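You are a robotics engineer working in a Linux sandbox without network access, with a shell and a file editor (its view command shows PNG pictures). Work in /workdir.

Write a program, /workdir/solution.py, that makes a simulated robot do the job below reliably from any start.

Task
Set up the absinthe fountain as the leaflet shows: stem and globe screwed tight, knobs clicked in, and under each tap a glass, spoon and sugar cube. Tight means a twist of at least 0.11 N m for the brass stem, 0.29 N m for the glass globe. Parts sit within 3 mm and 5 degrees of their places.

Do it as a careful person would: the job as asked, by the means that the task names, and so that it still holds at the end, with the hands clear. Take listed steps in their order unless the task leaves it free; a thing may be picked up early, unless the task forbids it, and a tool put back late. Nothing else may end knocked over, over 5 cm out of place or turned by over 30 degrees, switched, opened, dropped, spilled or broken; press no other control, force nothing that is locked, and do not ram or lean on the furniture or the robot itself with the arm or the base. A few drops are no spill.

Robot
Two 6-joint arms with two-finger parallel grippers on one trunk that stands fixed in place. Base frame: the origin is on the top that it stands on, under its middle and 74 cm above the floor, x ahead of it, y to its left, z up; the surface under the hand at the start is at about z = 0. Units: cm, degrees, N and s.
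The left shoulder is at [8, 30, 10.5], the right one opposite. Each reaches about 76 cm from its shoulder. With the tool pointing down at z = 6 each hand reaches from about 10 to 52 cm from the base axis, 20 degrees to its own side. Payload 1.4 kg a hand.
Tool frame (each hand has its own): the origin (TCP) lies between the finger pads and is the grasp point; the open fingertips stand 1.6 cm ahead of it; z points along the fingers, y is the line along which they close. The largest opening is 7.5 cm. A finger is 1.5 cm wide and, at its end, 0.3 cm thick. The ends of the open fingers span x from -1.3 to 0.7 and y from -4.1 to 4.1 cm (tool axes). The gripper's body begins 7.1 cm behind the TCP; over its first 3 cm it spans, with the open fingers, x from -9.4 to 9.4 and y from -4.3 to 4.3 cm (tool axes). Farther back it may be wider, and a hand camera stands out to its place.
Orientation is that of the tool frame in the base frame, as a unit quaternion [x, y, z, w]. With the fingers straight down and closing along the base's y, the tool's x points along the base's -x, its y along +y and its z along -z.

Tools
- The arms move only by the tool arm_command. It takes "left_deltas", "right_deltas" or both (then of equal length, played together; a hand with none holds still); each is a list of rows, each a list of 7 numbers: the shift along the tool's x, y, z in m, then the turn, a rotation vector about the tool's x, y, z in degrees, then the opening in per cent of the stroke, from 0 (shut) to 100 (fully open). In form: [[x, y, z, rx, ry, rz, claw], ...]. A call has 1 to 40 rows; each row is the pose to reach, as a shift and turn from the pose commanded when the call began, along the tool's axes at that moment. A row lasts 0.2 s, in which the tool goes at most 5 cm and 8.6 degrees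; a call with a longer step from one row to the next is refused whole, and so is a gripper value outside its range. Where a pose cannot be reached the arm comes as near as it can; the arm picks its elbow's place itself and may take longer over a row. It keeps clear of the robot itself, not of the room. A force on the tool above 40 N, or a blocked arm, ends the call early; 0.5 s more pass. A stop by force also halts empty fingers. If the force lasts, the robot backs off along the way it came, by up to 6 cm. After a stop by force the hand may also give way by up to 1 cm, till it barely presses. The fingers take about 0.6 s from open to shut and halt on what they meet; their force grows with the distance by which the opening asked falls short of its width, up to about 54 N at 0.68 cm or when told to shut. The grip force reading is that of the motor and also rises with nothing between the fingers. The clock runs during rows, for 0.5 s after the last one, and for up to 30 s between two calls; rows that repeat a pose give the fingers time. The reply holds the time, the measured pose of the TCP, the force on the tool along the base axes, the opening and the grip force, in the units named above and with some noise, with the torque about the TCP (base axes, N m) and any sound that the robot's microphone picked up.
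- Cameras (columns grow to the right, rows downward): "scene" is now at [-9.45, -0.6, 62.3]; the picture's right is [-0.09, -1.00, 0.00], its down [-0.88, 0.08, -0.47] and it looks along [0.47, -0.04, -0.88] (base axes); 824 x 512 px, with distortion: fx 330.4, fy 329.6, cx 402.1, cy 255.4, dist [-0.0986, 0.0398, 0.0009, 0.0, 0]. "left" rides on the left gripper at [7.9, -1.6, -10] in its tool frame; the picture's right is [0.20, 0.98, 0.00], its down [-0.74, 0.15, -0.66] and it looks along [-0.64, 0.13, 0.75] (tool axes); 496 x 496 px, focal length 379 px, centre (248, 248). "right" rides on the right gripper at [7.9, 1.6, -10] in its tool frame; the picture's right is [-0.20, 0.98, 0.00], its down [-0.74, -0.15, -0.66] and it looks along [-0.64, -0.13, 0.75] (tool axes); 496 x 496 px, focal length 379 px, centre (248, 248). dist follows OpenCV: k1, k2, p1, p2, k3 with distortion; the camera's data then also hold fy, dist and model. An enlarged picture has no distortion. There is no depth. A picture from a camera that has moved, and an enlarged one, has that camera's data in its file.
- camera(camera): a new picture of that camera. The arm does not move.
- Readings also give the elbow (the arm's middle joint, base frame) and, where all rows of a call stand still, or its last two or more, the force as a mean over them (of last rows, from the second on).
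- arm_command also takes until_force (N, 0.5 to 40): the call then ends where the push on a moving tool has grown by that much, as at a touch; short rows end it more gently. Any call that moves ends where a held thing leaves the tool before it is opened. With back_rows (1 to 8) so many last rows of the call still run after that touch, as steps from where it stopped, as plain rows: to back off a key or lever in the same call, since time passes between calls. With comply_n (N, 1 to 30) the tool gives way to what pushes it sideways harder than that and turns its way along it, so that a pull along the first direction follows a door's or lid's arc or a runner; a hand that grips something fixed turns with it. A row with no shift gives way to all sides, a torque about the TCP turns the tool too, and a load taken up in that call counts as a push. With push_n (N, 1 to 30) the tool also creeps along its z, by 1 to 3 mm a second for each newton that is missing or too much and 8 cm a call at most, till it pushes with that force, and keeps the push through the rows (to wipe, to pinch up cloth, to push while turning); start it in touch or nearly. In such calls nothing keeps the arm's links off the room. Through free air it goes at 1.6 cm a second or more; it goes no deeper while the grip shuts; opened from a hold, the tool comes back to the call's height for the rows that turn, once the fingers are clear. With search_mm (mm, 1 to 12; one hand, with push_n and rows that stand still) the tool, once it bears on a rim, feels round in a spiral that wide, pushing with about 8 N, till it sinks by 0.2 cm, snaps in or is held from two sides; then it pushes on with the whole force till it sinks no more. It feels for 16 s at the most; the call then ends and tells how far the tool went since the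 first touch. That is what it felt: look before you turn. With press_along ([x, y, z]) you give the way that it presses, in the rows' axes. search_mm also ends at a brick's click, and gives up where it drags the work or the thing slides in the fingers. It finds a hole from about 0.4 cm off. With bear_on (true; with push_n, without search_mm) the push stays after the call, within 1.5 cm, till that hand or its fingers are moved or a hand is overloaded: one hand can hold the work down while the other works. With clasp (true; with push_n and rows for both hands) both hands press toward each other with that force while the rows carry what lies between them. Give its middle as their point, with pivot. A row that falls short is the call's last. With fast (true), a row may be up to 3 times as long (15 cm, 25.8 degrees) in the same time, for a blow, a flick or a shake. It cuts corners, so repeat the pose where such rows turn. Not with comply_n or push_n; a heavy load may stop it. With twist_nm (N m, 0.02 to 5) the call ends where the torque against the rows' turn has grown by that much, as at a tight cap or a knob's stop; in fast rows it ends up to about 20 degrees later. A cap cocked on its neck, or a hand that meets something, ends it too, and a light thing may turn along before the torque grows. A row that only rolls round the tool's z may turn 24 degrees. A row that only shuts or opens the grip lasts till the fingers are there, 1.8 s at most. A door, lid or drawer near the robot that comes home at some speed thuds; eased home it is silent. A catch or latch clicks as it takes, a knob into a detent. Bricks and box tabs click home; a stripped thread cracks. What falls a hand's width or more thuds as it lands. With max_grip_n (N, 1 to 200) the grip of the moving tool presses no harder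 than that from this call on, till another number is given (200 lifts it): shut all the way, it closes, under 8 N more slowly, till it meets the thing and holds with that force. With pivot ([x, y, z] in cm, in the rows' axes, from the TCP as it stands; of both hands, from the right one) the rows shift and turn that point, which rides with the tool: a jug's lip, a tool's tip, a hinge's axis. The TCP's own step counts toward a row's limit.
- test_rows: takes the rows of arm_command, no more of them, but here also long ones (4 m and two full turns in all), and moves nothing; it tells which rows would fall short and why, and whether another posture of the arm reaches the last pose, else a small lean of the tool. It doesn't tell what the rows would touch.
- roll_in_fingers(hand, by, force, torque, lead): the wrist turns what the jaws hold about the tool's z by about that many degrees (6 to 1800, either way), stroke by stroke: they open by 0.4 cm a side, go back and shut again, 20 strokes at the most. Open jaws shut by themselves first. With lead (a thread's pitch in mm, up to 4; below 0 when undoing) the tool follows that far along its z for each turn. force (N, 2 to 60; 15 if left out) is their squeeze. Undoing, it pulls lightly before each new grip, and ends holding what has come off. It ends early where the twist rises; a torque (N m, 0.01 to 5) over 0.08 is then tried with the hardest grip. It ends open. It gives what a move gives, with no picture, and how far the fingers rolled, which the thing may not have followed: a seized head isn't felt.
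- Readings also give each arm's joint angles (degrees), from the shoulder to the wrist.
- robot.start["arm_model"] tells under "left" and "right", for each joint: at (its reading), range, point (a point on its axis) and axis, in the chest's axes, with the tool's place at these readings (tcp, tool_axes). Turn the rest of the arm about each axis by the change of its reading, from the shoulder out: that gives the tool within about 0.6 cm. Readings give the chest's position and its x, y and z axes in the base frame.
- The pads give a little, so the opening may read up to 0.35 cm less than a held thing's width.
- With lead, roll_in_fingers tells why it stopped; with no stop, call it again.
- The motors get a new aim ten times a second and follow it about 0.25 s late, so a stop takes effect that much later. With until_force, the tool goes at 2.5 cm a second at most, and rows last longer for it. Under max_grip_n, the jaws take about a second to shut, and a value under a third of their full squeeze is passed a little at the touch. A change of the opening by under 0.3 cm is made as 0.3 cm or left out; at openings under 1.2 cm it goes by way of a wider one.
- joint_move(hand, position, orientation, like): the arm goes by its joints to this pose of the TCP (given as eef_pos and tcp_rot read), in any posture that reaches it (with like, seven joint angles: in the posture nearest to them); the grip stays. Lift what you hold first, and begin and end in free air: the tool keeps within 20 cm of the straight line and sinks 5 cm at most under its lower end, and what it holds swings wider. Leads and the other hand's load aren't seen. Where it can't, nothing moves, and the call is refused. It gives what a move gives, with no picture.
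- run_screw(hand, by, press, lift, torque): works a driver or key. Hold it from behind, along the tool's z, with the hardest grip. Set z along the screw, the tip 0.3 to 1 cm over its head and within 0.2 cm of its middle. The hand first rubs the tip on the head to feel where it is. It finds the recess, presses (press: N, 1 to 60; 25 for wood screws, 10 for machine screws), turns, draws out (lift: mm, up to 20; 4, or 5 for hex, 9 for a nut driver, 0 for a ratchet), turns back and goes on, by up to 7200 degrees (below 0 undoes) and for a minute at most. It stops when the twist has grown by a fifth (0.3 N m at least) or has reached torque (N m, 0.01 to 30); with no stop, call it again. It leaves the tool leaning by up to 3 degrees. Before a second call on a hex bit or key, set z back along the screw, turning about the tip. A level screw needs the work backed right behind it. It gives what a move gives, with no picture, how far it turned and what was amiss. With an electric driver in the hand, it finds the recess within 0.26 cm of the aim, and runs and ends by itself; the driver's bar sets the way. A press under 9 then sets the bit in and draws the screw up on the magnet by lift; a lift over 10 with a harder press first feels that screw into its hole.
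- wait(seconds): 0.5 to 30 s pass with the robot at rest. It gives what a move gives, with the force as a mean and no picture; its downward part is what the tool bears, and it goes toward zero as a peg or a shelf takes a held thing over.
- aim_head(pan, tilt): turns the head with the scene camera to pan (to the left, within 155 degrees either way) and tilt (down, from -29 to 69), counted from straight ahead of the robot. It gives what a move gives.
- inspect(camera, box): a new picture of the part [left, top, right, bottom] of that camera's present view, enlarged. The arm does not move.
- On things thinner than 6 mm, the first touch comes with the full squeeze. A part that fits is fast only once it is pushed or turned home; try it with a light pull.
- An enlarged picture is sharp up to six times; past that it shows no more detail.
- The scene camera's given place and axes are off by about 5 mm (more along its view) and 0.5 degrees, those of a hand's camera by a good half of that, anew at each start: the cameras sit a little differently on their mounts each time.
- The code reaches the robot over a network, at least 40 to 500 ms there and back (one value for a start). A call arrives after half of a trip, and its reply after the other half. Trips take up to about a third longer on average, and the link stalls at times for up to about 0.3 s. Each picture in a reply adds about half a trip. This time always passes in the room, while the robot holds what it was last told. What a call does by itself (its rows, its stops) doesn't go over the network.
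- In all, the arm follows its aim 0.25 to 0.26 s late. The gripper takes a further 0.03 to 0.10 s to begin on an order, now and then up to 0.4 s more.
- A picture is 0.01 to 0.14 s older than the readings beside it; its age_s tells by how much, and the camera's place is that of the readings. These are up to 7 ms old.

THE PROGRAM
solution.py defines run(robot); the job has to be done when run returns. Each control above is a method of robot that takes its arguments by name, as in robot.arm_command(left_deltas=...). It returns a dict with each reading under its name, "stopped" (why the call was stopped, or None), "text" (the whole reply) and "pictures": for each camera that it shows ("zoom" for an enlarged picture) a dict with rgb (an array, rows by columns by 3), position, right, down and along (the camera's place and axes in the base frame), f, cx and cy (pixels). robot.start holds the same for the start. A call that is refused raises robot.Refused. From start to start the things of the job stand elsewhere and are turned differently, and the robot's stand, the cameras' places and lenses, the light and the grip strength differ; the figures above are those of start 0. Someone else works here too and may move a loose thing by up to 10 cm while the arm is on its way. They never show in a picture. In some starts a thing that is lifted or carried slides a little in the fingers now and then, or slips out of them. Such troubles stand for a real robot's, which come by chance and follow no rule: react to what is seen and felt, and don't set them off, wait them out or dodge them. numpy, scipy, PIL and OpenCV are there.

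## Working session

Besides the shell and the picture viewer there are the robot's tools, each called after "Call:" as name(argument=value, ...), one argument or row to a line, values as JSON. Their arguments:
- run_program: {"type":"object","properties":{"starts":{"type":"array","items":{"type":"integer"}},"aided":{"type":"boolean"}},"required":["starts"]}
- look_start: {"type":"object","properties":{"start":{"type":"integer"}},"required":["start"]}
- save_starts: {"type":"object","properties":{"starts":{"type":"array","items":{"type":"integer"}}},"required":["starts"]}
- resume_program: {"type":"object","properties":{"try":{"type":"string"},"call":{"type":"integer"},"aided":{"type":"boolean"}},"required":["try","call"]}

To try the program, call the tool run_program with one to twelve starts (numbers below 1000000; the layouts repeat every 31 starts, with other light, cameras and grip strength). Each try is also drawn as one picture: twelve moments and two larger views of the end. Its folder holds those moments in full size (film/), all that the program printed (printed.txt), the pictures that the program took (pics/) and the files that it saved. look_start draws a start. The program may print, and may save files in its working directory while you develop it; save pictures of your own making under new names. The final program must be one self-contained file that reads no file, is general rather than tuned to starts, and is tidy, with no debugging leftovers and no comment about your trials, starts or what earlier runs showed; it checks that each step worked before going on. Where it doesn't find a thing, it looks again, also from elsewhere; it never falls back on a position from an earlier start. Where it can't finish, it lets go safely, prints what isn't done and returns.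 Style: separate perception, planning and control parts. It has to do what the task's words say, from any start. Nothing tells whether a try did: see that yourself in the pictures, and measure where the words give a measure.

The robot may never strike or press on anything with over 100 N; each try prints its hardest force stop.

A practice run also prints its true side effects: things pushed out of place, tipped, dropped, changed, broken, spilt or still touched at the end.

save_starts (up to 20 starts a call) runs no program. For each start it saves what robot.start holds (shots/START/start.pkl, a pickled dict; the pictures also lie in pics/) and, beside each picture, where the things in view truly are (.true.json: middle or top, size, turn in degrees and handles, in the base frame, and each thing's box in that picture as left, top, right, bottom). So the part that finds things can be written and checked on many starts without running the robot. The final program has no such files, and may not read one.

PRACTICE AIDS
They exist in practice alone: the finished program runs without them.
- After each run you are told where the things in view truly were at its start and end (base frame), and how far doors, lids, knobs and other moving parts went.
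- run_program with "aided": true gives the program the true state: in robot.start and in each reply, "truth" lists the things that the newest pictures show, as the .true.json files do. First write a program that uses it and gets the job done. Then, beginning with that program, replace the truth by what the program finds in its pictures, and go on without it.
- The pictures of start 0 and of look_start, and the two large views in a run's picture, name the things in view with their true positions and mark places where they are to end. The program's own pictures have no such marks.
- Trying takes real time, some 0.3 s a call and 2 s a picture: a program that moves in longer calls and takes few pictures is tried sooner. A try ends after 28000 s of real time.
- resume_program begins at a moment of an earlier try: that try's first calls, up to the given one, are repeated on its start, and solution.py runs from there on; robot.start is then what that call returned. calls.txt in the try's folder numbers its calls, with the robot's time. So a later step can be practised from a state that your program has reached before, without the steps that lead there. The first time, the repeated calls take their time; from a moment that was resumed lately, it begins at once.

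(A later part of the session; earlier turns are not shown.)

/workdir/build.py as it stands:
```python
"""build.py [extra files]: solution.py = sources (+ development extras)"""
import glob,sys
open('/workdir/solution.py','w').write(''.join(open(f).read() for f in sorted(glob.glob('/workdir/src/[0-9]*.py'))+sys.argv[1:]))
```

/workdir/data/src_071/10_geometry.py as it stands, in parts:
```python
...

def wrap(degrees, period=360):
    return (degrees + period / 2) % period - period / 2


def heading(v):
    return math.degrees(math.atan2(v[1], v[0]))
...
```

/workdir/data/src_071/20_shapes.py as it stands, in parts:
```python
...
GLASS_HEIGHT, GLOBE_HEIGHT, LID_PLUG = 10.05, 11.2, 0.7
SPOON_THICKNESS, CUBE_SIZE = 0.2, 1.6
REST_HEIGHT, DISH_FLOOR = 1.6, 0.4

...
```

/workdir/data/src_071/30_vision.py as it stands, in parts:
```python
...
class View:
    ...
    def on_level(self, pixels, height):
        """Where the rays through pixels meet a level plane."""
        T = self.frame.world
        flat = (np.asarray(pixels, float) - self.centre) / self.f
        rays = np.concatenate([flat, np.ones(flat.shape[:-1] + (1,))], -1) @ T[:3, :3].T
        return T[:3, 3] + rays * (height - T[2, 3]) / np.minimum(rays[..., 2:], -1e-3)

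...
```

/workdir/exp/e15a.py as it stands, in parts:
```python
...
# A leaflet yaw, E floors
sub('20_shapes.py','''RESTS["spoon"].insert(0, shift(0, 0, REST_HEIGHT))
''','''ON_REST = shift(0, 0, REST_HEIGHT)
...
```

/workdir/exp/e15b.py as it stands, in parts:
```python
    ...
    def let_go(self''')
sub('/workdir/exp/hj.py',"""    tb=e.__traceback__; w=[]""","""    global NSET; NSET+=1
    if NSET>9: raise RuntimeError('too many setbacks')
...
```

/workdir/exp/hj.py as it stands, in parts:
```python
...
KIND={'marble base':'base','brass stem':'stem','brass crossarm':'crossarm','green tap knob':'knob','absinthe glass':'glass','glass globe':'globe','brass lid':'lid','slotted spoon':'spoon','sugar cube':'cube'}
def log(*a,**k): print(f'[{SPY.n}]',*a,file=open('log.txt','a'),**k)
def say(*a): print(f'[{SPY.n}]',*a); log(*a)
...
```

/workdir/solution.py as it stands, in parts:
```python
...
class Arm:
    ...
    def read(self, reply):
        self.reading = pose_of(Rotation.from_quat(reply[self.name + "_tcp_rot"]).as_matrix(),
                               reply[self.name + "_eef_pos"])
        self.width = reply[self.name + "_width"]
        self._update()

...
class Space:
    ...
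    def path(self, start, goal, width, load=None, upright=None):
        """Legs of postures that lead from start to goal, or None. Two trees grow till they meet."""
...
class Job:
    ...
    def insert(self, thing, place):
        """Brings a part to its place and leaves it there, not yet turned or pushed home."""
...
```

```bash
cd /workdir; cat src/30_vision.py
```

```text
# ------------------------------------------------------------------------------------------------
# Perception: fitting outlines to pictures
# ------------------------------------------------------------------------------------------------

BLURS = (12, 6, 3, 1.5)   # in pixels: outlines are searched for from coarse to fine


def scatter(spread, at=np.eye(4)):
    """Covariance of a pose from spreads (cm, then degrees) along and about the axes of `at`."""
    spread = np.repeat(spread, 3) if len(spread) == 2 else np.array(spread, float)
    R = at[:3, :3]
    carry = np.block([[R, np.cross(at[:3, 3], R.T).T], [0 * R, R]])
    carry = carry * np.maximum(spread * np.repeat([1, np.pi / 180], 3), 1e-5)
    return carry @ carry.T


class Frame:
    """A pose relative to a parent frame. With a spread (cm and degrees) a fit may change it."""

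    def __init__(self, pose=np.eye(4), spread=None, parent=None):
        self.parent = parent
        self.reset(pose, spread)

    def reset(self, pose=None, spread=None):
        self.pose = self.expected = self.pose if pose is None else pose
        self.posterior = self.covariance = scatter(spread) if np.ndim(spread) == 1 else spread

    @property
    def world(self):
        return self.pose if self.parent is None else self.parent.world @ self.pose

    def rides_on(self, frame):
        return self is frame or (self.parent is not None and self.parent.rides_on(frame))

    def chain(self):
        """The frames that a fit may change, from this one up."""
        above = self.parent.chain() if self.parent else []
        return above if self.covariance is None else [self] + above


class Thing:
    """A shape at a frame."""

    def __init__(self, kind, frame, shape=None):
        self.kind, self.frame, self.shape = kind, frame, shape or SHAPES[kind]

    @property
    def pose(self):
        return self.frame.world

    @property
    def position(self):
        return self.frame.world[:3, 3]

    @property
    def middle(self):
        return apply(self.pose, self.shape.bounds.mean(0))

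    def corners(self):
        return apply(self.pose, self.shape.corners)

    def holds(self, point):
        return self.shape.distance(apply(inverse(self.pose), point[None]))[0] < 0.3


def level_scatter(thing, spread):
    """Covariance of a thing's pose from spreads along and about the room's axes through its middle."""
    return scatter(spread, inverse(thing.pose) @ shift(*thing.middle))


def stand(thing, pose, slide, turn):
    """Says that a thing rests at about this pose: it may be off sideways and about the vertical."""
    thing.frame.parent = None
    thing.frame.reset(pose)
    thing.frame.reset(spread=level_scatter(thing, (slide, slide, 0.02, 0.15, 0.15, turn)))


def askew(thing):
    """Covariance of the pose of a thing that may have fallen and lie aslant on something."""
    return level_scatter(thing, (0.4, 0.4, 0.45, 4, 4, 3))


def camera_pose(picture):
    axes = np.column_stack([picture["right"], picture["down"], picture["along"]])
    u, _, v = np.linalg.svd(axes)
    return pose_of(u @ v, picture["position"])


class View:
    """A picture without distortion, taken from a camera frame."""

    def __init__(self, picture, frame, blockers=()):
        self.frame, self.blockers = frame, list(blockers)
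        self.rgb = np.ascontiguousarray(picture["rgb"])
        self.f, self.centre = float(picture["f"]), np.array([picture["cx"], picture["cy"]], float)
        self.size = np.array(self.rgb.shape[1::-1])

    @functools.lru_cache(6)
    def blurred(self, sigma):
        return cv2.GaussianBlur(self.rgb.astype(np.float32), (0, 0), sigma)

    def detach(self):
        """Leaves the view where it is when its camera moves on."""
        self.frame = Frame(self.frame.world, (0.08, 0.15))
        self.blockers = [Thing(thing.kind, Frame(thing.pose), thing.shape) for thing in self.blockers]
        return self

    def project(self, points):
        """Pixels and depths of points."""
        local = apply(inverse(self.frame.world), points)
        depth = local[..., 2]
        return self.f * local[..., :2] / np.maximum(depth, 1e-3)[..., None] + self.centre, depth

    def pixel_rates(self, points):
        """How the pixels of points change as the points move: one 2x3 matrix a point."""
        pixels, depth = self.project(points)
        axes = self.frame.world[:3, :3].T
        rates = self.f * axes[:2] - (pixels - self.centre)[:, :, None] * axes[2]
        return rates / np.maximum(depth, 1e-3)[:, None, None]

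    def inside(self, pixels, margin=0):
        return ((pixels > margin) & (pixels < self.size - margin)).all(-1)

    def on_level(self, pixels, height):
        """Where the rays through pixels meet a level plane."""
        T = self.frame.world
        flat = (np.asarray(pixels, float) - self.centre) / self.f
        rays = np.concatenate([flat, np.ones(flat.shape[:-1] + (1,))], -1) @ T[:3, :3].T
        return T[:3, 3] + rays * (height - T[2, 3]) / np.minimum(rays[..., 2:], -1e-3)

    def sample(self, image, pixels):
        spots = (pixels - 0.5).astype(np.float32)
        return cv2.remap(image, spots[..., 0], spots[..., 1], cv2.INTER_LINEAR,
                         borderMode=cv2.BORDER_REPLICATE)

    @functools.lru_cache(8)
    def slopes(self, tint):
        """Gradient of a tint across the picture, squashed to lengths under one: for each blur, shrunk to suit it."""
        weights = TINT_TABLE[tint] if TINT_TABLE[tint].any() else np.full(3, 0.33)
        level = np.log(self.blurred(1.0) + 20) @ weights.astype(np.float32)
        slope = np.dstack([cv2.Sobel(level, cv2.CV_32F, *d, scale=1 / 8) for d in ((1, 0), (0, 1))])
        length = norm(slope)[..., None]
        slope *= length / (length * length + 0.022 ** 2)
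        result = {}
        for sigma in BLURS:
            shrunk = cv2.resize(slope, None, None, BLURS[-1] / sigma, BLURS[-1] / sigma, cv2.INTER_AREA)
            shrunk = cv2.GaussianBlur(shrunk, (0, 0), 1.45) * (0.6 + 0.45 * sigma)
            result[sigma] = shrunk / np.maximum(1, norm(shrunk))[..., None]
        return result

    def edge_strength(self, pixels, normals, tints, sigma):
        """How well the picture shows edges with these outward normals at these pixels."""
        strength = np.zeros(pixels.shape[:-1], np.float32)
        for tint in np.unique(tints):
            chosen = tints == tint
            slope = self.sample(self.slopes(tint)[sigma], pixels[:, chosen] * (BLURS[-1] / sigma))
            across = -(slope * normals[..., chosen, :]).sum(-1)
            lengthwise = np.abs(slope[..., 0] * normals[..., chosen, 1]
                                - slope[..., 1] * normals[..., chosen, 0])
            across = across if TINT_TABLE[tint].any() else 0.5 * np.abs(across)
            strength[:, chosen] = np.maximum(across - 0.7 * lengthwise, 0)
        return strength * self.inside(pixels)


def hidden_by(things, points, eye, through_glass=False):
    hidden = np.zeros(len(points), bool)
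    for thing in things:
        back = inverse(thing.pose)
        local, local_eye = apply(back, points), apply(back, eye)
        for solid in thing.shape.solids:
            if not (through_glass and solid.clear):
                hidden |= solid.hides(local, local_eye)
    return hidden


class Trace:
    """The visible outline of one thing in one view, and the picture's edges near it."""

    def __init__(self, view, thing, others, limit=260):
        self.view, self.thing = view, thing
        T, eye = thing.pose, view.frame.world[:3, 3]
        rows = thing.shape.outline(apply(inverse(T), eye))
        pixels, depth = view.project(apply(T, rows[:, :3]))
        whole = max(len(rows), 1)
        rows = rows[view.inside(pixels, 3) & (depth > 2)]
        in_view, probed = len(rows), np.clip(len(rows), 1, 2 * limit)
        rows = rows[np.linspace(0, in_view - 1, min(in_view, probed)).astype(int)]
        rows = rows[~hidden_by([thing], apply(T, rows[:, :3]), eye, True)]
        bare = max(len(rows), 1)
        blockers = [t for t in others if t is not thing] + view.blockers
        rows = rows[~hidden_by(blockers, apply(T, rows[:, :3]), eye)]
        self.visible = in_view / whole * len(rows) / bare
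        length = in_view * thing.shape.spacing * len(rows) / probed
        self.usable = len(rows) >= 12 and length > 4.5   # a shorter scrap would fit any edge
        rows = rows[np.linspace(0, len(rows) - 1, min(len(rows), limit)).astype(int)]
        self.local, self.rim = rows[:, :3], rows[:, 10] > 0
        self.tints = np.where(self.rim, rows[:, 9], 0).astype(int)
        rates = view.pixel_rates(self.points())
        tangent = unit(np.einsum("nij,nj->ni", rates, rows[:, 3:6] @ T[:3, :3].T))
        outward = np.einsum("nij,nj->ni", rates, rows[:, 6:9] @ T[:3, :3].T)
        self.normals = tangent[:, ::-1] * [1, -1]
        self.normals *= np.where((self.normals * outward).sum(1) < 0, -1, 1)[:, None]
        self.scale = view.f / max(norm(self.points().mean(0) - eye), 1) if len(rows) else 1
        self.noise = math.hypot(0.55, 0.018 * self.scale)
        self.support = 0.0

    def __len__(self):
        return len(self.local)

    def points(self):
        return apply(self.thing.pose, self.local)

    def find_edges(self, reach):
        """Notes the four best edges along each normal, within so many pixels."""
        step = max(1.0, reach / 24)
        offsets = np.arange(-math.ceil(reach / step) - 3, math.ceil(reach / step) + 4) * step
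        self.anchors = self.view.project(self.points())[0]
        line = self.anchors[:, None] + offsets[:, None] * self.normals[:, None]
        image = self.view.blurred(0.7 if step < 1.5 else 1.5)
        side = (self.normals[:, ::-1] * [1, -1])[:, None] * step
        colours = sum(self.view.sample(image, line + k * side) for k in (-2.5, -1, 1, 2.5)) / 4
        change = (colours[:, :-2] - colours[:, 2:]) / (cv2.blur(colours, (9, 1))[:, 1:-1] + 20)
        light = change.mean(2, keepdims=True)
        strength = np.sqrt((0.55 * light[..., 0]) ** 2 + ((change - light) ** 2).sum(2))
        tinted = (change * TINT_TABLE[self.tints][:, None]).sum(2)
        strength = strength + 0.8 * np.maximum(tinted, 0)
        a, b, c = strength[:, :-2], strength[:, 1:-1], strength[:, 2:]
        fitting = np.clip(0.45 + 1.6 * tinted[:, 1:-1] / (b + 1e-6), 0.15, 1)
        quality = ((b > a) & (b >= c)) * b * b / (b * b + 0.06 ** 2) * fitting
        quality *= self.view.inside(line[:, 2:-2], 1) * np.sqrt(b / (b.max(1, keepdims=True) + 1e-6))
        where = offsets[2:-2] + step * 0.5 * (a - c) / np.minimum(a - 2 * b + c, -1e-6)
        best = np.argsort(-quality, axis=1)[:, :4]
        self.offsets = np.take_along_axis(where, best, 1)
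        self.quality = np.take_along_axis(quality, best, 1)

    def misses(self, width):
        """Distance from each outline point to its edge, and the trust in that edge."""
        moved = ((self.view.project(self.points())[0] - self.anchors) * self.normals).sum(1)
        miss = self.offsets - moved[:, None]
        likely = self.quality * np.exp(-0.5 * (miss / width) ** 2)
        total = likely.sum(1)
        return (likely * miss).sum(1) / (total + 1e-9), total / (total + 0.12)


class Fit:
    """Moves the free frames of views and things until the outlines lie on the pictures' edges.

    The pairs of view and thing are taken in turn, each searched for only as far as the earlier
    ones leave it uncertain. A pair whose outline the picture does not bear out is left out.
    """

    def __init__(self, pairs, others=(), least_support=0.45):
        self.others = list({id(t): t for t in list(others) + [t for _, t in pairs]}.values())
        frames = [f for view, thing in pairs for f in view.frame.chain() + thing.frame.chain()]
        self.frames = list({id(f): f for f in frames}.values())
        self.start = [frame.pose for frame in self.frames]
        self.prior = np.zeros((6 * len(self.frames),) * 2)
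        for i, frame in enumerate(self.frames):
            self.prior[6 * i:6 * i + 6, 6 * i:6 * i + 6] = np.linalg.inv(frame.covariance)
        self.covariance = np.linalg.inv(self.prior)
        self.traces = []
        self.random = np.random.default_rng(0)
        for view, thing in pairs:
            self._take_up(view, thing, least_support)
        self.traces = [Trace(t.view, t.thing, self.others) for t in self.traces]
        self.traces = [t for t in self.traces if t.usable]
        for trace in self.traces:
            trace.find_edges(4 * trace.noise + 2)
        self._settle(self.traces, (1.6, 1.3, 1.1, 1.1))
        self.end = [frame.pose for frame in self.frames]
        self.merit = sum(trace.visible * trace.support for trace in self.traces)
        self.adopt(self.end)

    def adopt(self, poses):
        """Puts the frames as they were at the fit's start or at its end."""
        for i, (frame, pose) in enumerate(zip(self.frames, poses)):
            frame.pose, frame.posterior = pose, self.covariance[6 * i:6 * i + 6, 6 * i:6 * i + 6]

    def support(self, thing, view=None):
        """The best share of a thing's outline that a picture bore out."""
        return max([t.support for t in self.traces if t.thing is thing and view in (None, t.view)],
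                   default=0.0)

    def _rates(self, trace):
        """How the outline's pixels change with each free frame."""
        points = trace.points()
        pixel = trace.view.pixel_rates(points)
        rates = np.zeros((len(points), 2, 6 * len(self.frames)))
        for sign, owner in ((1, trace.thing.frame), (-1, trace.view.frame)):
            for frame in owner.chain():
                T, i = frame.world, 6 * self.frames.index(frame)
                rates[:, :, i:i + 3] += sign * pixel @ T[:3, :3]
                rates[:, :, i + 3:i + 6] += sign * np.cross((points - T[:3, 3])[:, None], pixel) @ T[:3, :3]
        return rates

    def _move(self, step):
        for i, frame in enumerate(self.frames):
            frame.pose = frame.pose @ from_twist(step[6 * i:6 * i + 6])

    def _search(self, trace):
        """Tries many poses within the present uncertainty and moves to the best one."""
        pick = np.linspace(0, len(trace) - 1, min(len(trace), 110)).astype(int)
        root = np.linalg.cholesky(self.covariance + 1e-12 * np.eye(len(self.covariance)))
        rates = self._rates(trace)[pick] @ root / math.sqrt(len(pick))
        _, sizes, ways = np.linalg.svd(rates.reshape(-1, len(root)), full_matrices=False)
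        used = sizes > 0.8
        if not used.any() or sizes[0] < 1.5 * trace.noise:
            return
        sizes, ways = sizes[used], ways[used]
        moves = (rates @ ways.T * math.sqrt(len(pick))).reshape(-1, len(sizes)).T
        pixels = trace.view.project(trace.points()[pick])[0]
        best, width = np.zeros((1, len(sizes))), np.full(len(sizes), 1.25)
        sigmas = [s for s in BLURS if s < max(sizes[0] / 2, 2)]
        for sigma in sigmas + sigmas[-1:]:
            count = 1500 if len(best) == 1 and sizes[0] > 6 else 600
            trials = best[np.arange(count) % len(best)]
            trials[len(best):] += width * self.random.normal(size=trials[len(best):].shape)
            spots = pixels + (trials @ moves).reshape(count, -1, 2)
            score = trace.view.edge_strength(spots, trace.normals[pick], trace.tints[pick], sigma)
            score = score.mean(1) - 0.006 * (trials * trials).sum(1)
            best, width = trials[np.argsort(-score)[:12]], np.minimum(0.8 * sigma / sizes, 0.6)
        self._move(root @ ways.T @ best[0])

    def _settle(self, traces, widths):
        """Least-squares steps with edges trusted within these multiples of their noise."""
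        for width in widths:
            matrix = self.prior.copy()
            drift = [to_twist(inverse(f.expected) @ f.pose) for f in self.frames]
            pull = -self.prior @ np.concatenate(drift or [[]])
            for trace in traces:
                miss, trust = trace.misses(trace.noise * (width if trace is traces[-1] else min(width, 2)))
                trace.support = float(trust[trace.rim].mean()) if trace.rim.any() else 0.0
                rates = (self._rates(trace) * trace.normals[:, :, None]).sum(1)
                weight = trust * min(1, 40 / len(trace)) / trace.noise ** 2
                # Light and blur may swell or shrink a silhouette, so its size counts for little.
                swell = weight * trace.rim / math.sqrt(weight @ trace.rim + (0.8 * trace.noise) ** -2)
                weighted = weight * rates.T - np.outer(swell @ rates, swell)
                matrix += weighted @ rates
                pull += weighted @ miss
            self.covariance = np.linalg.inv(matrix)
            self._move(self.covariance @ pull)

    def _take_up(self, view, thing, least_support):
        before, covariance = [f.pose for f in self.frames], self.covariance
        trace = Trace(view, thing, self.others)
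        if trace.usable:
            self._search(trace)
        for widths in ((5, 3.5, 2.5, 2), (2.5, 1.8, 1.4, 1.2, 1.2)):
            trace = Trace(view, thing, self.others)
            if not trace.usable:
                break
            trace.find_edges(2.5 * widths[0] * trace.noise)
            self._settle(self.traces + [trace], widths)
        if trace.usable and trace.support >= least_support:
            self.traces.append(trace)
        else:
            self.covariance = covariance
            for frame, pose in zip(self.frames, before):
                frame.pose = pose


def agreement(views, thing, others):
    """The share of a thing's visible outline that the views bear out, and how much of it is visible."""
    borne = seen = 0.0
    for view in views:
        trace = Trace(view, thing, others)
        if trace.usable and trace.rim.any():
            trace.find_edges(4 * trace.noise + 2)
            borne += trace.visible * trace.misses(1.2 * trace.noise)[1][trace.rim].mean()
            seen += trace.visible
    return borne / max(seen, 1e-6), seen


def best_fit(views, things, others):
    """Fits things to views. A view of a scrap may mislead the rest, so a poor fit is also tried the other way round."""
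    fit = Fit([(view, thing) for view in views for thing in things], others)
    if len(views) > 1 and any(0 < agreement([view], things[-1], others)[0] < 0.55 for view in views):
        fit.adopt(fit.start)
        second = Fit([(view, thing) for thing in things for view in views[::-1]], others)
        fit = second if second.merit > fit.merit + 0.1 else fit
        fit.adopt(fit.end)
    return fit


def revise(views, thing, others, spread):
    """Tries whether a thing has strayed by about this spread, or by three times as much.

    The farther off a pose is, the better the views must bear it out. Returns the agreement in the end.
    """
    frame = thing.frame
    start, kept = frame.pose, (frame.pose, frame.covariance)
    borne, seen = agreement(views, thing, others)
    merit = borne
    for factor, good_enough in ((1, 0.85), (3, 0.55)):
        if borne < good_enough:
            frame.reset(start)
            for scale in (factor, 0.5):
                frame.reset(spread=spread * scale ** 2)
                Fit([(view, thing) for view in views], others)
            better, shown = agreement(views, thing, others)
            move = to_twist(inverse(start) @ frame.pose)
            doubt = min(0.04 + 0.04 * math.sqrt(move @ np.linalg.solve(spread, move)), max(merit - 0.24, 0.1))
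            sunk = thing.corners()[:, 2].min() < -0.35
            if better - doubt > merit and better > 0.48 and shown > 0.8 * seen and not sunk:
                merit, borne, seen, kept = better - doubt, better, shown, (frame.pose, frame.posterior)
    frame.reset(*kept)
    return borne, seen
```

```bash
cd /workdir; python build.py; python -m py_compile solution.py && wc solution.py; grep -nE "open\(|pickle|import |print\(|truth|TODO|debug|start[0-9]|trial|run [0-9]" solution.py; python - <<'E'
import ast,re
src=open('/workdir/solution.py').read(); t=ast.parse(src)
names=[n.name for n in ast.walk(t) if isinstance(n,(ast.FunctionDef,ast.ClassDef))]+[x.id for n in t.body if isinstance(n,ast.Assign) for tg in n.targets for x in ast.walk(tg) if isinstance(x,ast.Name)]
print('unused:',[n for n in set(names) if len(re.findall(r'\b'+n+r'\b',src))<2 and not n.startswith('__')])
E
grep -n "^# [A-Z][a-z]*\(:.*\)\?$\|^# The job" solution.py
```

```text
  3144  18191 155114 solution.py
7:import collections
8:import contextlib
9:import copy
10:import functools
11:import itertools
12:import math
14:import cv2
15:import numpy as np
16:from scipy.sparse.csgraph import dijkstra
17:from scipy.spatial import ConvexHull
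18:from scipy.spatial.transform import Rotation
846:            trials = best[np.arange(count) % len(best)]
847:            trials[len(best):] += width * self.random.normal(size=trials[len(best):].shape)
848:            spots = pixels + (trials @ moves).reshape(count, -1, 2)
850:            score = score.mean(1) - 0.006 * (trials * trials).sum(1)
851:            best, width = trials[np.argsort(-score)[:12]], np.minimum(0.8 * sigma / sizes, 0.6)
2819:                print(f"Setback: {setback}")
3113:            print(f"Setback: {further}")
3138:        print("Not done: " + ", ".join(undone) if undone else "The fountain is set up.")
unused: ['on_level', 'wrap', 'CUBE_SIZE']
22:# Geometry
121:# Shapes
532:# Perception: fitting outlines to pictures
941:# Perception: searching pictures for things
1116:# Planning: the arms
1286:# Planning: clearance and paths
1446:# Planning: grasps and stops
1771:# Planning: the leaflet's places, and which part goes to which
1948:# Control: moves and pictures
2163:# Control: looking for things
2348:# Control: looking, taking, carrying and letting go
2785:# The job
```

```bash
cd /workdir; cat > /tmp/e.py <<'E'
import sys,re; sys.path.insert(0,'exp'); from ed import *
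sub('10_geometry.py','''def wrap(degrees, period=360):
    return (degrees + period / 2) % period - period / 2


''','')
sub('20_shapes.py','SPOON_THICKNESS, CUBE_SIZE = 0.2, 1.6\nREST_HEIGHT, DISH_FLOOR = 1.6, 0.4','SPOON_THICKNESS, REST_HEIGHT, DISH_FLOOR = 0.2, 1.6, 0.4')
sub('30_vision.py','''    def on_level(self, pixels, height):
        """Where the rays through pixels meet a level plane."""
        T = self.frame.world
        flat = (np.asarray(pixels, float) - self.centre) / self.f
        rays = np.concatenate([flat, np.ones(flat.shape[:-1] + (1,))], -1) @ T[:3, :3].T
        return T[:3, 3] + rays * (height - T[2, 3]) / np.minimum(rays[..., 2:], -1e-3)

''','')
s=open('src/30_vision.py').read(); open('src/30_vision.py','w').write(re.sub(r'\btrials\b','guesses',s))
s=open('exp/hj.py').read(); open('exp/hj.py','w').write(s.replace("def log(","def wrap(degrees,period=360): return (degrees+period/2)%period-period/2\ndef log(",1))
E
python /tmp/e.py; python build.py; python -m py_compile solution.py; awk 'length>120' solution.py; python -m pyflakes solution.py 2>&1 | head; python - <<'E'
import ast,re,builtins
src=open('/workdir/solution.py').read(); t=ast.parse(src)
stored={n.id for n in ast.walk(t) if isinstance(n,ast.Name) and isinstance(n.ctx,ast.Store)}|{n.name for n in ast.walk(t) if isinstance(n,(ast.FunctionDef,ast.ClassDef,ast.ExceptHandler))}|{n.arg for n in ast.walk(t) if isinstance(n,ast.arg)}|{(a.asname or a.name) for n in ast.walk(t) if isinstance(n,(ast.Import,ast.ImportFrom)) for a in n.names}
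print('undefined:',{n.id for n in ast.walk(t) if isinstance(n,ast.Name) and n.id not in stored and not hasattr(builtins,n.id)})
attrs={n.attr for n in ast.walk(t) if isinstance(n,ast.Attribute) and isinstance(n.ctx,ast.Store)}; loads={n.attr for n in ast.walk(t) if isinstance(n,ast.Attribute) and isinstance(n.ctx,ast.Load)}
print('attributes never read:',attrs-loads)
used=loads|{n.id for n in ast.walk(t) if isinstance(n,ast.Name) and isinstance(n.ctx,ast.Load)}
print('never used:',[n.name for n in ast.walk(t) if isinstance(n,(ast.FunctionDef,ast.ClassDef)) and n.name not in used and not n.name.startswith('__')],[x.id for n in t.body if isinstance(n,ast.Assign) for tg in n.targets for x in ast.walk(tg) if isinstance(x,ast.Name) and x.id not in used])
for f in ast.walk(t):
    if isinstance(f,ast.FunctionDef):
        ld={n.id for n in ast.walk(f) if isinstance(n,ast.Name) and isinstance(n.ctx,ast.Load)}
        un=[a.arg for a in f.args.args if a.arg not in ld and a.arg!='self']+[n.id for n in ast.walk(f) if isinstance(n,ast.Name) and isinstance(n.ctx,ast.Store) and n.id not in ld and n.id!='_']
        if un: print(f.name,un)
E
python -c "import solution; print('ok')"
```

```text
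python3.13: No module named pyflakes
undefined: set()
attributes never read: set()
never used: [] []
ok
```

Call:
run_program(
  starts=[161,162,163,164,165,166,167,168,169,170],
)

```text
start 161: the program ran to its end; ended at 1717 s after 965 calls; force stops 0; side effects: none; picture: runs/073_start161/film.png
truly, at the start (base frame, cm): marble base middle [29.9, 18.0, 2.6], turned -94.0 degrees; brass crossarm middle [52.6, -12.8, 1.5], turned -164.0 degrees; brass lid middle [29.4, 61.1, 1.9], turned -78.0 degrees; absinthe glass middle [12.2, 17.8, 5.0], turned 169.0 degrees; slotted spoon middle [44.1, 10.3, 1.7], turned -7.0 degrees; sugar cube middle [43.4, 37.4, 1.2], turned -90.0 degrees; absinthe glass middle [23.5, 49.1, 5.0], turned -62.0 degrees; slotted spoon middle [49.8, 9.6, 1.7], turned -7.0 degrees; sugar cube middle [43.8, 33.1, 1.2], turned -80.0 degrees; brass stem middle [18.1, -5.4, 1.5], turned 19.0 degrees; green tap knob middle [30.6, -0.9, 0.9], turned -108.0 degrees; green tap knob middle [34.3, -8.1, 0.9], turned -40.0 degrees; sugar dish middle [43.6, 35.2, 0.4], turned -85.0 degrees; spoon rest middle [47.1, 11.3, 0.8], turned -97.0 degrees; fountain leaflet middle [63.6, 22.0, 13.3], turned -90.0 degrees; small wooden block middle [40.5, -1.5, 1.0], turned 0.0 degrees
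truly, at the end (base frame, cm): marble base middle [27.3, 26.4, 2.6], turned -92.0 degrees; brass crossarm middle [27.2, 26.4, 17.7], turned -92.0 degrees; brass lid middle [27.3, 26.4, 31.5], turned -139.0 degrees; absinthe glass middle [26.9, 16.7, 7.1], turned 132.0 degrees; slotted spoon middle [30.0, 35.9, 12.3], turned 88.0 degrees; sugar cube middle [27.5, 36.1, 13.2], turned 178.0 degrees; absinthe glass middle [27.6, 36.1, 7.1], turned -124.0 degrees; slotted spoon middle [29.3, 16.5, 12.3], turned 88.0 degrees; sugar cube middle [26.8, 16.5, 13.2], turned -92.0 degrees; brass stem middle [27.3, 26.4, 12.2], turned -67.0 degrees; green tap knob middle [27.5, 33.9, 19.0], turned 152.0 degrees; green tap knob middle [27.0, 18.9, 19.0], turned -115.0 degrees; glass globe middle [27.3, 26.4, 24.8], turned -48.0 degrees
Setback: the base is not where it was
The fountain is set up.

start 162: the program ran to its end; ended at 1749 s after 881 calls; force stops 0; side effects: none; picture: runs/073_start162/film.png
truly, at the start (base frame, cm): marble base middle [32.6, -18.8, 2.6], turned -90.0 degrees; brass crossarm middle [31.0, -55.5, 1.5], turned -168.0 degrees; brass lid middle [33.5, 19.5, 1.9], turned 158.0 degrees; absinthe glass middle [21.1, 0.3, 5.0], turned 22.0 degrees; slotted spoon middle [42.9, -26.9, 1.7], turned -11.0 degrees; sugar cube middle [44.8, -4.7, 1.2], turned -82.0 degrees; absinthe glass middle [20.6, 16.6, 5.0], turned -95.0 degrees; slotted spoon middle [48.6, -27.9, 1.7], turned -11.0 degrees; sugar cube middle [45.8, -8.9, 1.2], turned -72.0 degrees; green tap knob middle [14.7, -20.3, 0.9], turned -130.0 degrees; green tap knob middle [21.3, -30.0, 0.9], turned 19.0 degrees; glass globe middle [38.9, 8.5, 5.6],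 turned 178.0 degrees; spoon rest middle [46.0, -26.1, 0.8], turned -101.0 degrees; cocktail pick middle [37.5, 41.0, 6.9], turned 90.0 degrees; cocktail pick middle [41.5, 41.0, 6.9], turned 90.0 degrees; cocktail pick middle [33.5, 41.0, 6.9], turned 90.0 degrees
truly, at the end (base frame, cm): marble base middle [32.5, -18.6, 2.6], turned -90.0 degrees; brass crossarm middle [32.5, -18.7, 17.7], turned -91.0 degrees; brass lid middle [32.6, -18.7, 31.5], turned 56.0 degrees; absinthe glass middle [32.5, -8.8, 7.1], turned 32.0 degrees; slotted spoon middle [30.1, -28.4, 12.3], turned -90.0 degrees; sugar cube middle [32.5, -8.8, 13.2], turned -90.0 degrees; absinthe glass middle [32.5, -28.5, 7.1], turned -165.0 degrees; slotted spoon middle [30.0, -8.8, 12.3], turned -90.0 degrees; sugar cube middle [32.5, -28.3, 13.2], turned 180.0 degrees; brass stem middle [32.5, -18.6, 12.2], turned -100.0 degrees; green tap knob middle [32.6, -11.2, 19.0], turned 94.0 degrees; green tap knob middle [32.5, -26.2, 19.0], turned -155.0 degrees; glass globe middle [32.5, -18.6, 24.8], turned 119.0 degrees
Setback: the cube is not quite in its place
Setback: the lid is not where it was
The fountain is set up.

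start 163: the program ran to its end; ended at 2004 s after 962 calls; force stops 0; side effects: none; picture: runs/073_start163/film.png
truly, at the start (base frame, cm): marble base middle [32.7, 11.1, 2.6], turned -89.0 degrees; brass crossarm middle [42.3, -26.2, 1.5], turned 78.0 degrees; brass lid middle [28.5, 56.0, 1.9], turned -22.0 degrees; absinthe glass middle [19.7, 12.6, 5.0], turned -107.0 degrees; slotted spoon middle [43.1, 1.6, 1.7], turned 0.0 degrees; sugar cube middle [47.2, 22.1, 1.2], turned -88.0 degrees; absinthe glass middle [19.5, 44.7, 5.0], turned -75.0 degrees; slotted spoon middle [48.9, 1.6, 1.7], turned 0.0 degrees; sugar cube middle [47.7, 17.7, 1.2], turned -78.0 degrees; brass stem middle [15.6, -2.5, 1.5], turned 60.0 degrees; green tap knob middle [23.8, -12.0, 0.9], turned -147.0 degrees; green tap knob middle [42.3, 11.5, 0.9], turned -156.0 degrees; glass globe middle [34.5, 39.5, 5.6], turned -32.0 degrees; sugar dish middle [47.5, 19.9, 0.4], turned -83.0 degrees; small wooden block middle [40.5, -11.5, 1.0], turned 0.0 degrees; spoon rest middle [46.0, 2.9, 0.8], turned -90.0 degrees
truly, at the end (base frame, cm): marble base middle [32.7, 11.1, 2.6], turned -89.0 degrees; brass crossarm middle [32.7, 11.2, 17.7], turned 92.0 degrees; brass lid middle [32.6, 11.2, 31.5], turned -108.0 degrees; absinthe glass middle [33.0, 1.3, 7.1], turned -107.0 degrees; slotted spoon middle [30.1, 20.9, 12.3], turned -89.0 degrees; sugar cube middle [33.0, 1.4, 13.2], turned 1.0 degrees; absinthe glass middle [32.4, 20.9, 7.1], turned -83.0 degrees; slotted spoon middle [30.6, 1.3, 12.3], turned -89.0 degrees; sugar cube middle [32.4, 20.8, 13.2], turned 1.0 degrees; brass stem middle [32.7, 11.1, 12.2], turned -117.0 degrees; green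 tap knob middle [32.4, 18.7, 19.0], turned -95.0 degrees; green tap knob middle [33.0, 3.7, 19.0], turned 143.0 degrees; glass globe middle [32.7, 11.1, 24.8], turned -122.0 degrees
Setback: the globe is not where it was
Setback: the spoon is not quite in its place
The fountain is set up.

start 164: the program ran to its end; ended at 1512 s after 771 calls; force stops 0; side effects: none; picture: runs/073_start164/film.png
truly, at the start (base frame, cm): marble base middle [15.4, 2.3, 2.6], turned -88.0 degrees; brass crossarm middle [44.8, -38.4, 1.5], turned 88.0 degrees; brass lid middle [40.4, 37.1, 1.9], turned -64.0 degrees; absinthe glass middle [27.6, -0.1, 5.0], turned -155.0 degrees; slotted spoon middle [41.4, -9.5, 1.7], turned 22.0 degrees; sugar cube middle [47.6, 15.5, 1.2], turned -97.0 degrees; absinthe glass middle [15.0, 22.0, 5.0], turned 74.0 degrees; slotted spoon middle [46.8, -7.4, 1.7], turned 22.0 degrees; sugar cube middle [47.5, 11.1, 1.2], turned -87.0 degrees; brass stem middle [28.7, -11.3, 1.5], turned -136.0 degrees; green tap knob middle [29.4, -31.8, 0.9], turned -61.0 degrees; green tap knob middle [22.1, -25.3, 0.9], turned -95.0 degrees; glass globe middle [32.6, 12.7, 5.6], turned -29.0 degrees; small wooden block middle [40.5, -21.5, 1.0], turned 0.0 degrees; sugar dish middle [47.6, 13.3, 0.4], turned -92.0 degrees; spoon rest middle [43.6, -7.2, 0.8], turned -68.0 degrees
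truly, at the end (base frame, cm): marble base middle [15.4, 2.2, 2.6], turned -88.0 degrees; brass crossarm middle [15.4, 2.3, 17.7], turned -88.0 degrees; brass lid middle [15.3, 2.3, 31.5], turned -152.0 degrees; absinthe glass middle [15.2, 12.1, 7.1], turned -153.0 degrees; slotted spoon middle [17.6, 12.1, 12.3], turned 91.0 degrees; sugar cube middle [15.3, 12.1, 13.2], turned 2.0 degrees; absinthe glass middle [15.6, -7.5, 7.1], turned 7.0 degrees; slotted spoon middle [18.1, -7.4, 12.3], turned 91.0 degrees; sugar cube middle [15.7, -7.5, 13.2], turned 2.0 degrees; brass stem middle [15.4, 2.2, 12.2], turned 131.0 degrees; green tap knob middle [15.7, -5.2, 19.0], turned -89.0 degrees; green tap knob middle [15.1, 9.8, 19.0], turned -47.0 degrees; glass globe middle [15.4, 2.2, 24.8], turned -87.0 degrees
Setback: the cube is not where it was
The fountain is set up.

start 165: the program ran to its end; ended at 1845 s after 937 calls; force stops 0; side effects: none; picture: runs/073_start165/film.png
truly, at the start (base frame, cm): marble base middle [32.1, 2.1, 2.6], turned -85.0 degrees; brass crossarm middle [47.0, -32.7, 1.5], turned 170.0 degrees; brass lid middle [43.5, 20.7, 1.9], turned 91.0 degrees; absinthe glass middle [24.0, 23.9, 5.0], turned 120.0 degrees; slotted spoon middle [43.3, -10.0, 1.7], turned -1.0 degrees; sugar cube middle [47.6, 10.6, 1.2], turned -93.0 degrees; absinthe glass middle [10.1, 7.9, 5.0], turned -110.0 degrees; slotted spoon middle [49.1, -10.1, 1.7], turned -1.0 degrees; sugar cube middle [47.7, 6.2, 1.2], turned -83.0 degrees; brass stem middle [15.1, -12.8, 1.5], turned -98.0 degrees; green tap knob middle [29.6, -29.3, 0.9], turned 84.0 degrees; green tap knob middle [25.3, -17.6, 0.9], turned 167.0 degrees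; glass globe middle [25.1, 36.0, 5.6], turned 16.0 degrees; small wooden block middle [40.5, -21.5, 1.0], turned 0.0 degrees; spoon rest middle [46.2, -8.7, 0.8], turned -91.0 degrees; sugar dish middle [47.6, 8.4, 0.4], turned -88.0 degrees
truly, at the end (base frame, cm): marble base middle [32.1, 2.1, 2.6], turned -85.0 degrees; brass crossarm middle [32.1, 2.1, 17.7], turned -84.0 degrees; brass lid middle [32.1, 2.0, 31.5], turned 62.0 degrees; absinthe glass middle [31.1, 11.8, 7.1], turned 74.0 degrees; slotted spoon middle [29.0, 11.7, 12.3], turned -85.0 degrees; sugar cube middle [31.2, 11.9, 13.2], turned -85.0 degrees; absinthe glass middle [32.9, -7.6, 7.1], turned 144.0 degrees; slotted spoon middle [30.8, -7.8, 12.3], turned -85.0 degrees; sugar cube middle [33.1, -7.7, 13.2], turned 5.0 degrees; brass stem middle [32.1, 2.1, 12.2], turned -147.0 degrees; green tap knob middle [31.3, 9.6, 19.0], turned -134.0 degrees; green tap knob middle [32.9, -5.3, 19.0], turned -65.0 degrees; glass globe middle [32.1, 2.1, 24.8], turned -30.0 degrees
Setback: the cube is not quite in its place
Setback: the left hand did not get there
Setback: the cube is not quite in its place
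The fountain is set up.

start 166: the program ran to its end; ended at 1550 s after 637 calls; force stops 0; side effects: none; picture: runs/073_start166/film.png
truly, at the start (base frame, cm): marble base middle [23.2, -50.1, 2.6], turned 0.0 degrees; brass crossarm middle [12.1, -72.8, 1.5], turned 146.0 degrees; brass lid middle [53.3, -18.5, 1.9], turned 2.0 degrees; absinthe glass middle [28.3, -8.3, 5.0], turned -173.0 degrees; sugar cube middle [41.4, -29.5, 1.2], turned -63.0 degrees; absinthe glass middle [21.3, -34.8, 5.0], turned -119.0 degrees; slotted spoon middle [49.5, -57.5, 1.7], turned 1.0 degrees; sugar cube middle [43.7, -33.2, 1.2], turned -53.0 degrees; brass stem middle [31.9, -65.3, 1.5], turned 175.0 degrees; green tap knob middle [23.8, -90.4, 0.9], turned 73.0 degrees; green tap knob middle [13.8, -61.0, 0.9], turned -143.0 degrees; glass globe middle [26.3, -19.4, 5.6], turned -164.0 degrees; sugar dish middle [42.6, -31.4, 0.4], turned -58.0 degrees; black stand middle [29.5, 35.0, 1.6], turned -90.0 degrees; cocktail pick middle [41.5, 11.0, 6.9], turned 90.0 degrees; cocktail pick middle [37.5, 11.0, 6.9], turned 90.0 degrees
truly, at the end (base frame, cm): marble base middle [23.2, -50.1, 2.6], turned 0.0 degrees; brass crossarm middle [23.3, -50.1, 17.7], turned -179.0 degrees; brass lid middle [53.3, -18.5, 1.9], turned 2.0 degrees; absinthe glass middle [13.5, -50.2, 7.1], turned 125.0 degrees; slotted spoon middle [13.5, -52.6, 12.3], turned 0.0 degrees; sugar cube middle [13.4, -50.0, 13.2], turned -90.0 degrees; absinthe glass middle [33.0, -50.2, 7.1], turned -3.0 degrees; slotted spoon middle [33.0, -52.6, 12.3], turned 0.0 degrees; sugar cube middle [32.9, -50.2, 13.2], turned 0.0 degrees; brass stem middle [23.2,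 -50.1, 12.2], turned -170.0 degrees; green tap knob middle [30.8, -49.9, 19.0], turned 140.0 degrees; glass globe middle [26.3, -19.4, 5.6], turned -164.0 degrees
Setback: the cube is not quite in its place
Setback: no way was found to bring the knob to its place
Setback: no way was found to bring the knob to its place
Setback: no way was found to bring the knob to its place
Setback: no way was found to bring the knob to its place
Setback: no way was found to bring the knob to its place
Setback: no way was found to bring the knob to its place
Setback: no way was found to bring the knob to its place
Setback: no way was found to bring the knob to its place
Setback: no way was found to bring the knob to its place
Setback: no way was found to bring the knob to its place
Setback: no way was found to bring the knob to its place
Setback: no way was found to bring the knob to its place
Setback: no way was found to bring the knob to its place
Setback: no way was found to bring the knob to its place
Setback: no way was found to bring the knob to its place
Setback: no way was found to bring the knob to its place
Setback: no way was found to bring the knob to its place
Setback: no way was found to bring the knob to its place
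Setback: no way was found to bring the knob to its place
Setback: no way was found to bring the knob to its place
Setback: no way was found to bring the knob to its place
Setback: no way was found to bring the knob to its place
Setback: no way was found to bring the knob to its place
Setback: no way was found to bring the knob to its place
Not done: knob, globe, lid

start 167: the program ran to its end; ended at 1589 s after 780 calls; force stops 0; side effects: none; picture: runs/073_start167/film.png
truly, at the start (base frame, cm): marble base middle [22.7, -4.4, 2.6], turned 177.0 degrees; brass crossarm middle [31.5, -44.8, 1.5], turned -156.0 degrees; brass lid middle [37.5, 10.1, 1.9], turned 93.0 degrees; absinthe glass middle [47.6, 22.2, 5.0], turned -94.0 degrees; slotted spoon middle [42.6, -18.8, 1.7], turned -10.0 degrees; sugar cube middle [43.4, 1.6, 1.2], turned -102.0 degrees; absinthe glass middle [22.2, 15.1, 5.0], turned -151.0 degrees; slotted spoon middle [48.3, -19.8, 1.7], turned -10.0 degrees; sugar cube middle [42.9, -2.8, 1.2], turned -92.0 degrees; brass stem middle [20.1, -17.3, 1.5], turned 143.0 degrees; green tap knob middle [32.1, -24.1, 0.9], turned -112.0 degrees; green tap knob middle [32.1, -17.9, 0.9], turned -13.0 degrees; glass globe middle [24.6, 27.8, 5.6], turned 10.0 degrees; small wooden block middle [40.5, -31.5, 1.0], turned 0.0 degrees; spoon rest middle [45.7, -18.0, 0.8], turned -100.0 degrees; pick block middle [33.5, 51.0, 1.3], turned 0.0 degrees
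truly, at the end (base frame, cm): marble base middle [22.9, -4.5, 2.6], turned 177.0 degrees; brass crossarm middle [22.9, -4.5, 17.7], turned -3.0 degrees; brass lid middle [23.0, -4.6, 31.5], turned 71.0 degrees; absinthe glass middle [32.6, -5.1, 7.1], turned -126.0 degrees; slotted spoon middle [32.7, -2.7, 12.3], turned 177.0 degrees; sugar cube middle [13.0, -4.1, 13.2], turned -93.0 degrees; absinthe glass middle [13.2, -4.1, 7.1], turned -145.0 degrees; slotted spoon middle [13.2, -1.7, 12.3], turned 178.0 degrees; sugar cube middle [32.5, -5.2, 13.2], turned -92.0 degrees; brass stem middle [22.9, -4.5, 12.2], turned -97.0 degrees; green tap knob middle [15.4, -4.2, 19.0], turned 67.0 degrees; green tap knob middle [30.4, -4.9, 19.0], turned -144.0 degrees; glass globe middle [22.9, -4.5, 24.8], turned -37.0 degrees
The fountain is set up.

start 168: the program ran to its end; ended at 1972 s after 1022 calls; force stops 0; side effects: none; picture: runs/073_start168/film.png
truly, at the start (base frame, cm): marble base middle [18.7, 21.2, 2.6], turned -92.0 degrees; brass crossarm middle [40.4, -21.2, 1.5], turned 78.0 degrees; brass lid middle [55.6, 51.7, 1.9], turned -41.0 degrees; absinthe glass middle [34.5, 41.1, 5.0], turned 32.0 degrees; slotted spoon middle [42.1, 12.9, 1.7], turned -2.0 degrees; sugar cube middle [38.7, 29.5, 1.2], turned -79.0 degrees; absinthe glass middle [18.8, 46.7, 5.0], turned 114.0 degrees; slotted spoon middle [47.9, 12.7, 1.7], turned -2.0 degrees; sugar cube middle [39.9, 25.2, 1.2], turned -69.0 degrees; brass stem middle [29.9, -2.7, 1.5], turned 102.0 degrees; green tap knob middle [11.7, 3.5, 0.9], turned -78.0 degrees; green tap knob middle [30.3, 27.7, 0.9], turned 154.0 degrees; glass globe middle [24.8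, 59.6, 5.6], turned -114.0 degrees; sugar dish middle [39.3, 27.4, 0.4], turned -74.0 degrees; spoon rest middle [45.1, 14.1, 0.8], turned -92.0 degrees; fountain leaflet middle [63.8, 24.1, 13.3], turned -92.0 degrees
truly, at the end (base frame, cm): marble base middle [18.5, 21.1, 2.6], turned -91.0 degrees; brass crossarm middle [18.5, 21.1, 17.7], turned 89.0 degrees; brass lid middle [18.6, 21.1, 31.5], turned -39.0 degrees; absinthe glass middle [18.4, 11.3, 7.1], turned -56.0 degrees; slotted spoon middle [21.2, 30.7, 12.3], turned 89.0 degrees; sugar cube middle [18.3, 11.3, 13.2], turned 178.0 degrees; absinthe glass middle [18.7, 30.8, 7.1], turned 74.0 degrees; slotted spoon middle [20.8, 11.2, 12.3], turned 89.0 degrees; sugar cube middle [18.7, 30.7, 13.2], turned -1.0 degrees; brass stem middle [18.5, 21.1, 12.2], turned -100.0 degrees; green tap knob middle [18.6, 28.6, 19.0], turned -65.0 degrees; green tap knob middle [18.4, 13.6, 19.0], turned -123.0 degrees; glass globe middle [18.5, 21.1, 24.8], turned -177.0 degrees
Setback: the globe is not where it was
The fountain is set up.

start 169: the program ran to its end; ended at 1665 s after 866 calls; force stops 0; side effects: none; picture: runs/073_start169/film.png
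truly, at the start (base frame, cm): marble base middle [33.5, 4.1, 2.6], turned -91.0 degrees; brass crossarm middle [34.0, -27.8, 1.5], turned 174.0 degrees; brass lid middle [14.8, 14.4, 1.9], turned -39.0 degrees; absinthe glass middle [30.0, 24.5, 5.0], turned 116.0 degrees; slotted spoon middle [44.2, -6.2, 1.7], turned 3.0 degrees; sugar cube middle [47.9, 14.8, 1.2], turned -94.0 degrees; slotted spoon middle [50.0, -5.9, 1.7], turned 3.0 degrees; sugar cube middle [48.0, 10.4, 1.2], turned -84.0 degrees; brass stem middle [14.2, 0.2, 1.5], turned -109.0 degrees; green tap knob middle [53.9, -23.2, 0.9], turned 47.0 degrees; glass globe middle [40.6, 26.7, 5.6], turned 85.0 degrees; small wooden block middle [40.5, -21.5, 1.0], turned 0.0 degrees; sugar dish middle [48.0, 12.6, 0.4], turned -89.0 degrees; spoon rest middle [47.0, -4.7, 0.8], turned -87.0 degrees; cocktail pick middle [33.5, 61.0, 6.9], turned 90.0 degrees; pick block middle [33.5, 61.0, 1.3], turned 0.0 degrees
truly, at the end (base frame, cm): marble base middle [33.5, 4.1, 2.6], turned -91.0 degrees; brass crossarm middle [33.5, 4.1, 17.7], turned -90.0 degrees; brass lid middle [33.5, 4.1, 31.5], turned -71.0 degrees; absinthe glass middle [33.3, -5.7, 7.1], turned 55.0 degrees; slotted spoon middle [31.2, 14.0, 12.3], turned -91.0 degrees; sugar cube middle [33.2, -5.6, 13.2], turned -91.0 degrees; absinthe glass middle [33.7, 13.9, 7.1], turned -102.0 degrees; slotted spoon middle [30.8, -5.6, 12.3], turned -91.0 degrees; sugar cube middle [33.6, 13.9, 13.2], turned -91.0 degrees; brass stem middle [33.5, 4.1, 12.2], turned 128.0 degrees; green tap knob middle [33.4, -3.4, 19.0], turned -139.0 degrees; green tap knob middle [33.5, 11.6, 19.0], turned -100.0 degrees; glass globe middle [33.5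, 4.1, 24.8], turned 28.0 degrees
Setback: the spoon is not quite in its place
Setback: the spoon is not quite in its place
The fountain is set up.

start 170: the program ran to its end; ended at 1601 s after 761 calls; force stops 0; side effects: none; picture: runs/073_start170/film.png
truly, at the start (base frame, cm): marble base middle [31.8, -10.1, 2.6], turned -90.0 degrees; brass crossarm middle [19.0, -47.5, 1.5], turned 125.0 degrees; brass lid middle [19.5, 24.0, 1.9], turned -152.0 degrees; absinthe glass middle [33.9, 38.5, 5.0], turned -70.0 degrees; slotted spoon middle [42.4, -15.7, 1.7], turned 7.0 degrees; sugar cube middle [46.0, 6.9, 1.2], turned -95.0 degrees; absinthe glass middle [12.3, 0.7, 5.0], turned -62.0 degrees; slotted spoon middle [48.1, -14.9, 1.7], turned 7.0 degrees; sugar cube middle [46.0, 2.5, 1.2], turned -85.0 degrees; brass stem middle [17.6, -15.2, 1.5], turned 59.0 degrees; green tap knob middle [38.5, -44.9, 0.9], turned -1.0 degrees; green tap knob middle [23.5, -30.5, 0.9], turned -157.0 degrees; glass globe middle [36.0, 19.4, 5.6], turned -164.0 degrees; small wooden block middle [40.5, -31.5, 1.0], turned 0.0 degrees; spoon rest middle [45.1, -14.0, 0.8], turned -83.0 degrees; pick block middle [33.5, 51.0, 1.3], turned 0.0 degrees
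truly, at the end (base frame, cm): marble base middle [31.8, -10.1, 2.6], turned -90.0 degrees; brass crossarm middle [31.7, -10.1, 17.7], turned -91.0 degrees; brass lid middle [31.8, -10.1, 31.5], turned 165.0 degrees; absinthe glass middle [31.7, -0.3, 7.1], turned -162.0 degrees; slotted spoon middle [29.4, -0.3, 12.3], turned -90.0 degrees; sugar cube middle [31.7, -0.3, 13.2], turned -90.0 degrees; absinthe glass middle [31.6, -19.9, 7.1], turned -144.0 degrees; slotted spoon middle [29.2, -19.8, 12.3], turned -90.0 degrees; sugar cube middle [31.6, -19.8, 13.2], turned 180.0 degrees; brass stem middle [31.8, -10.1, 12.2], turned -143.0 degrees; green tap knob middle [31.9, -2.6, 19.0], turned -152.0 degrees; green tap knob middle [31.6, -17.6, 19.0], turned -123.0 degrees; glass globe middle [31.8, -10.1, 24.8], turned 150.0 degrees
The fountain is set up.
```

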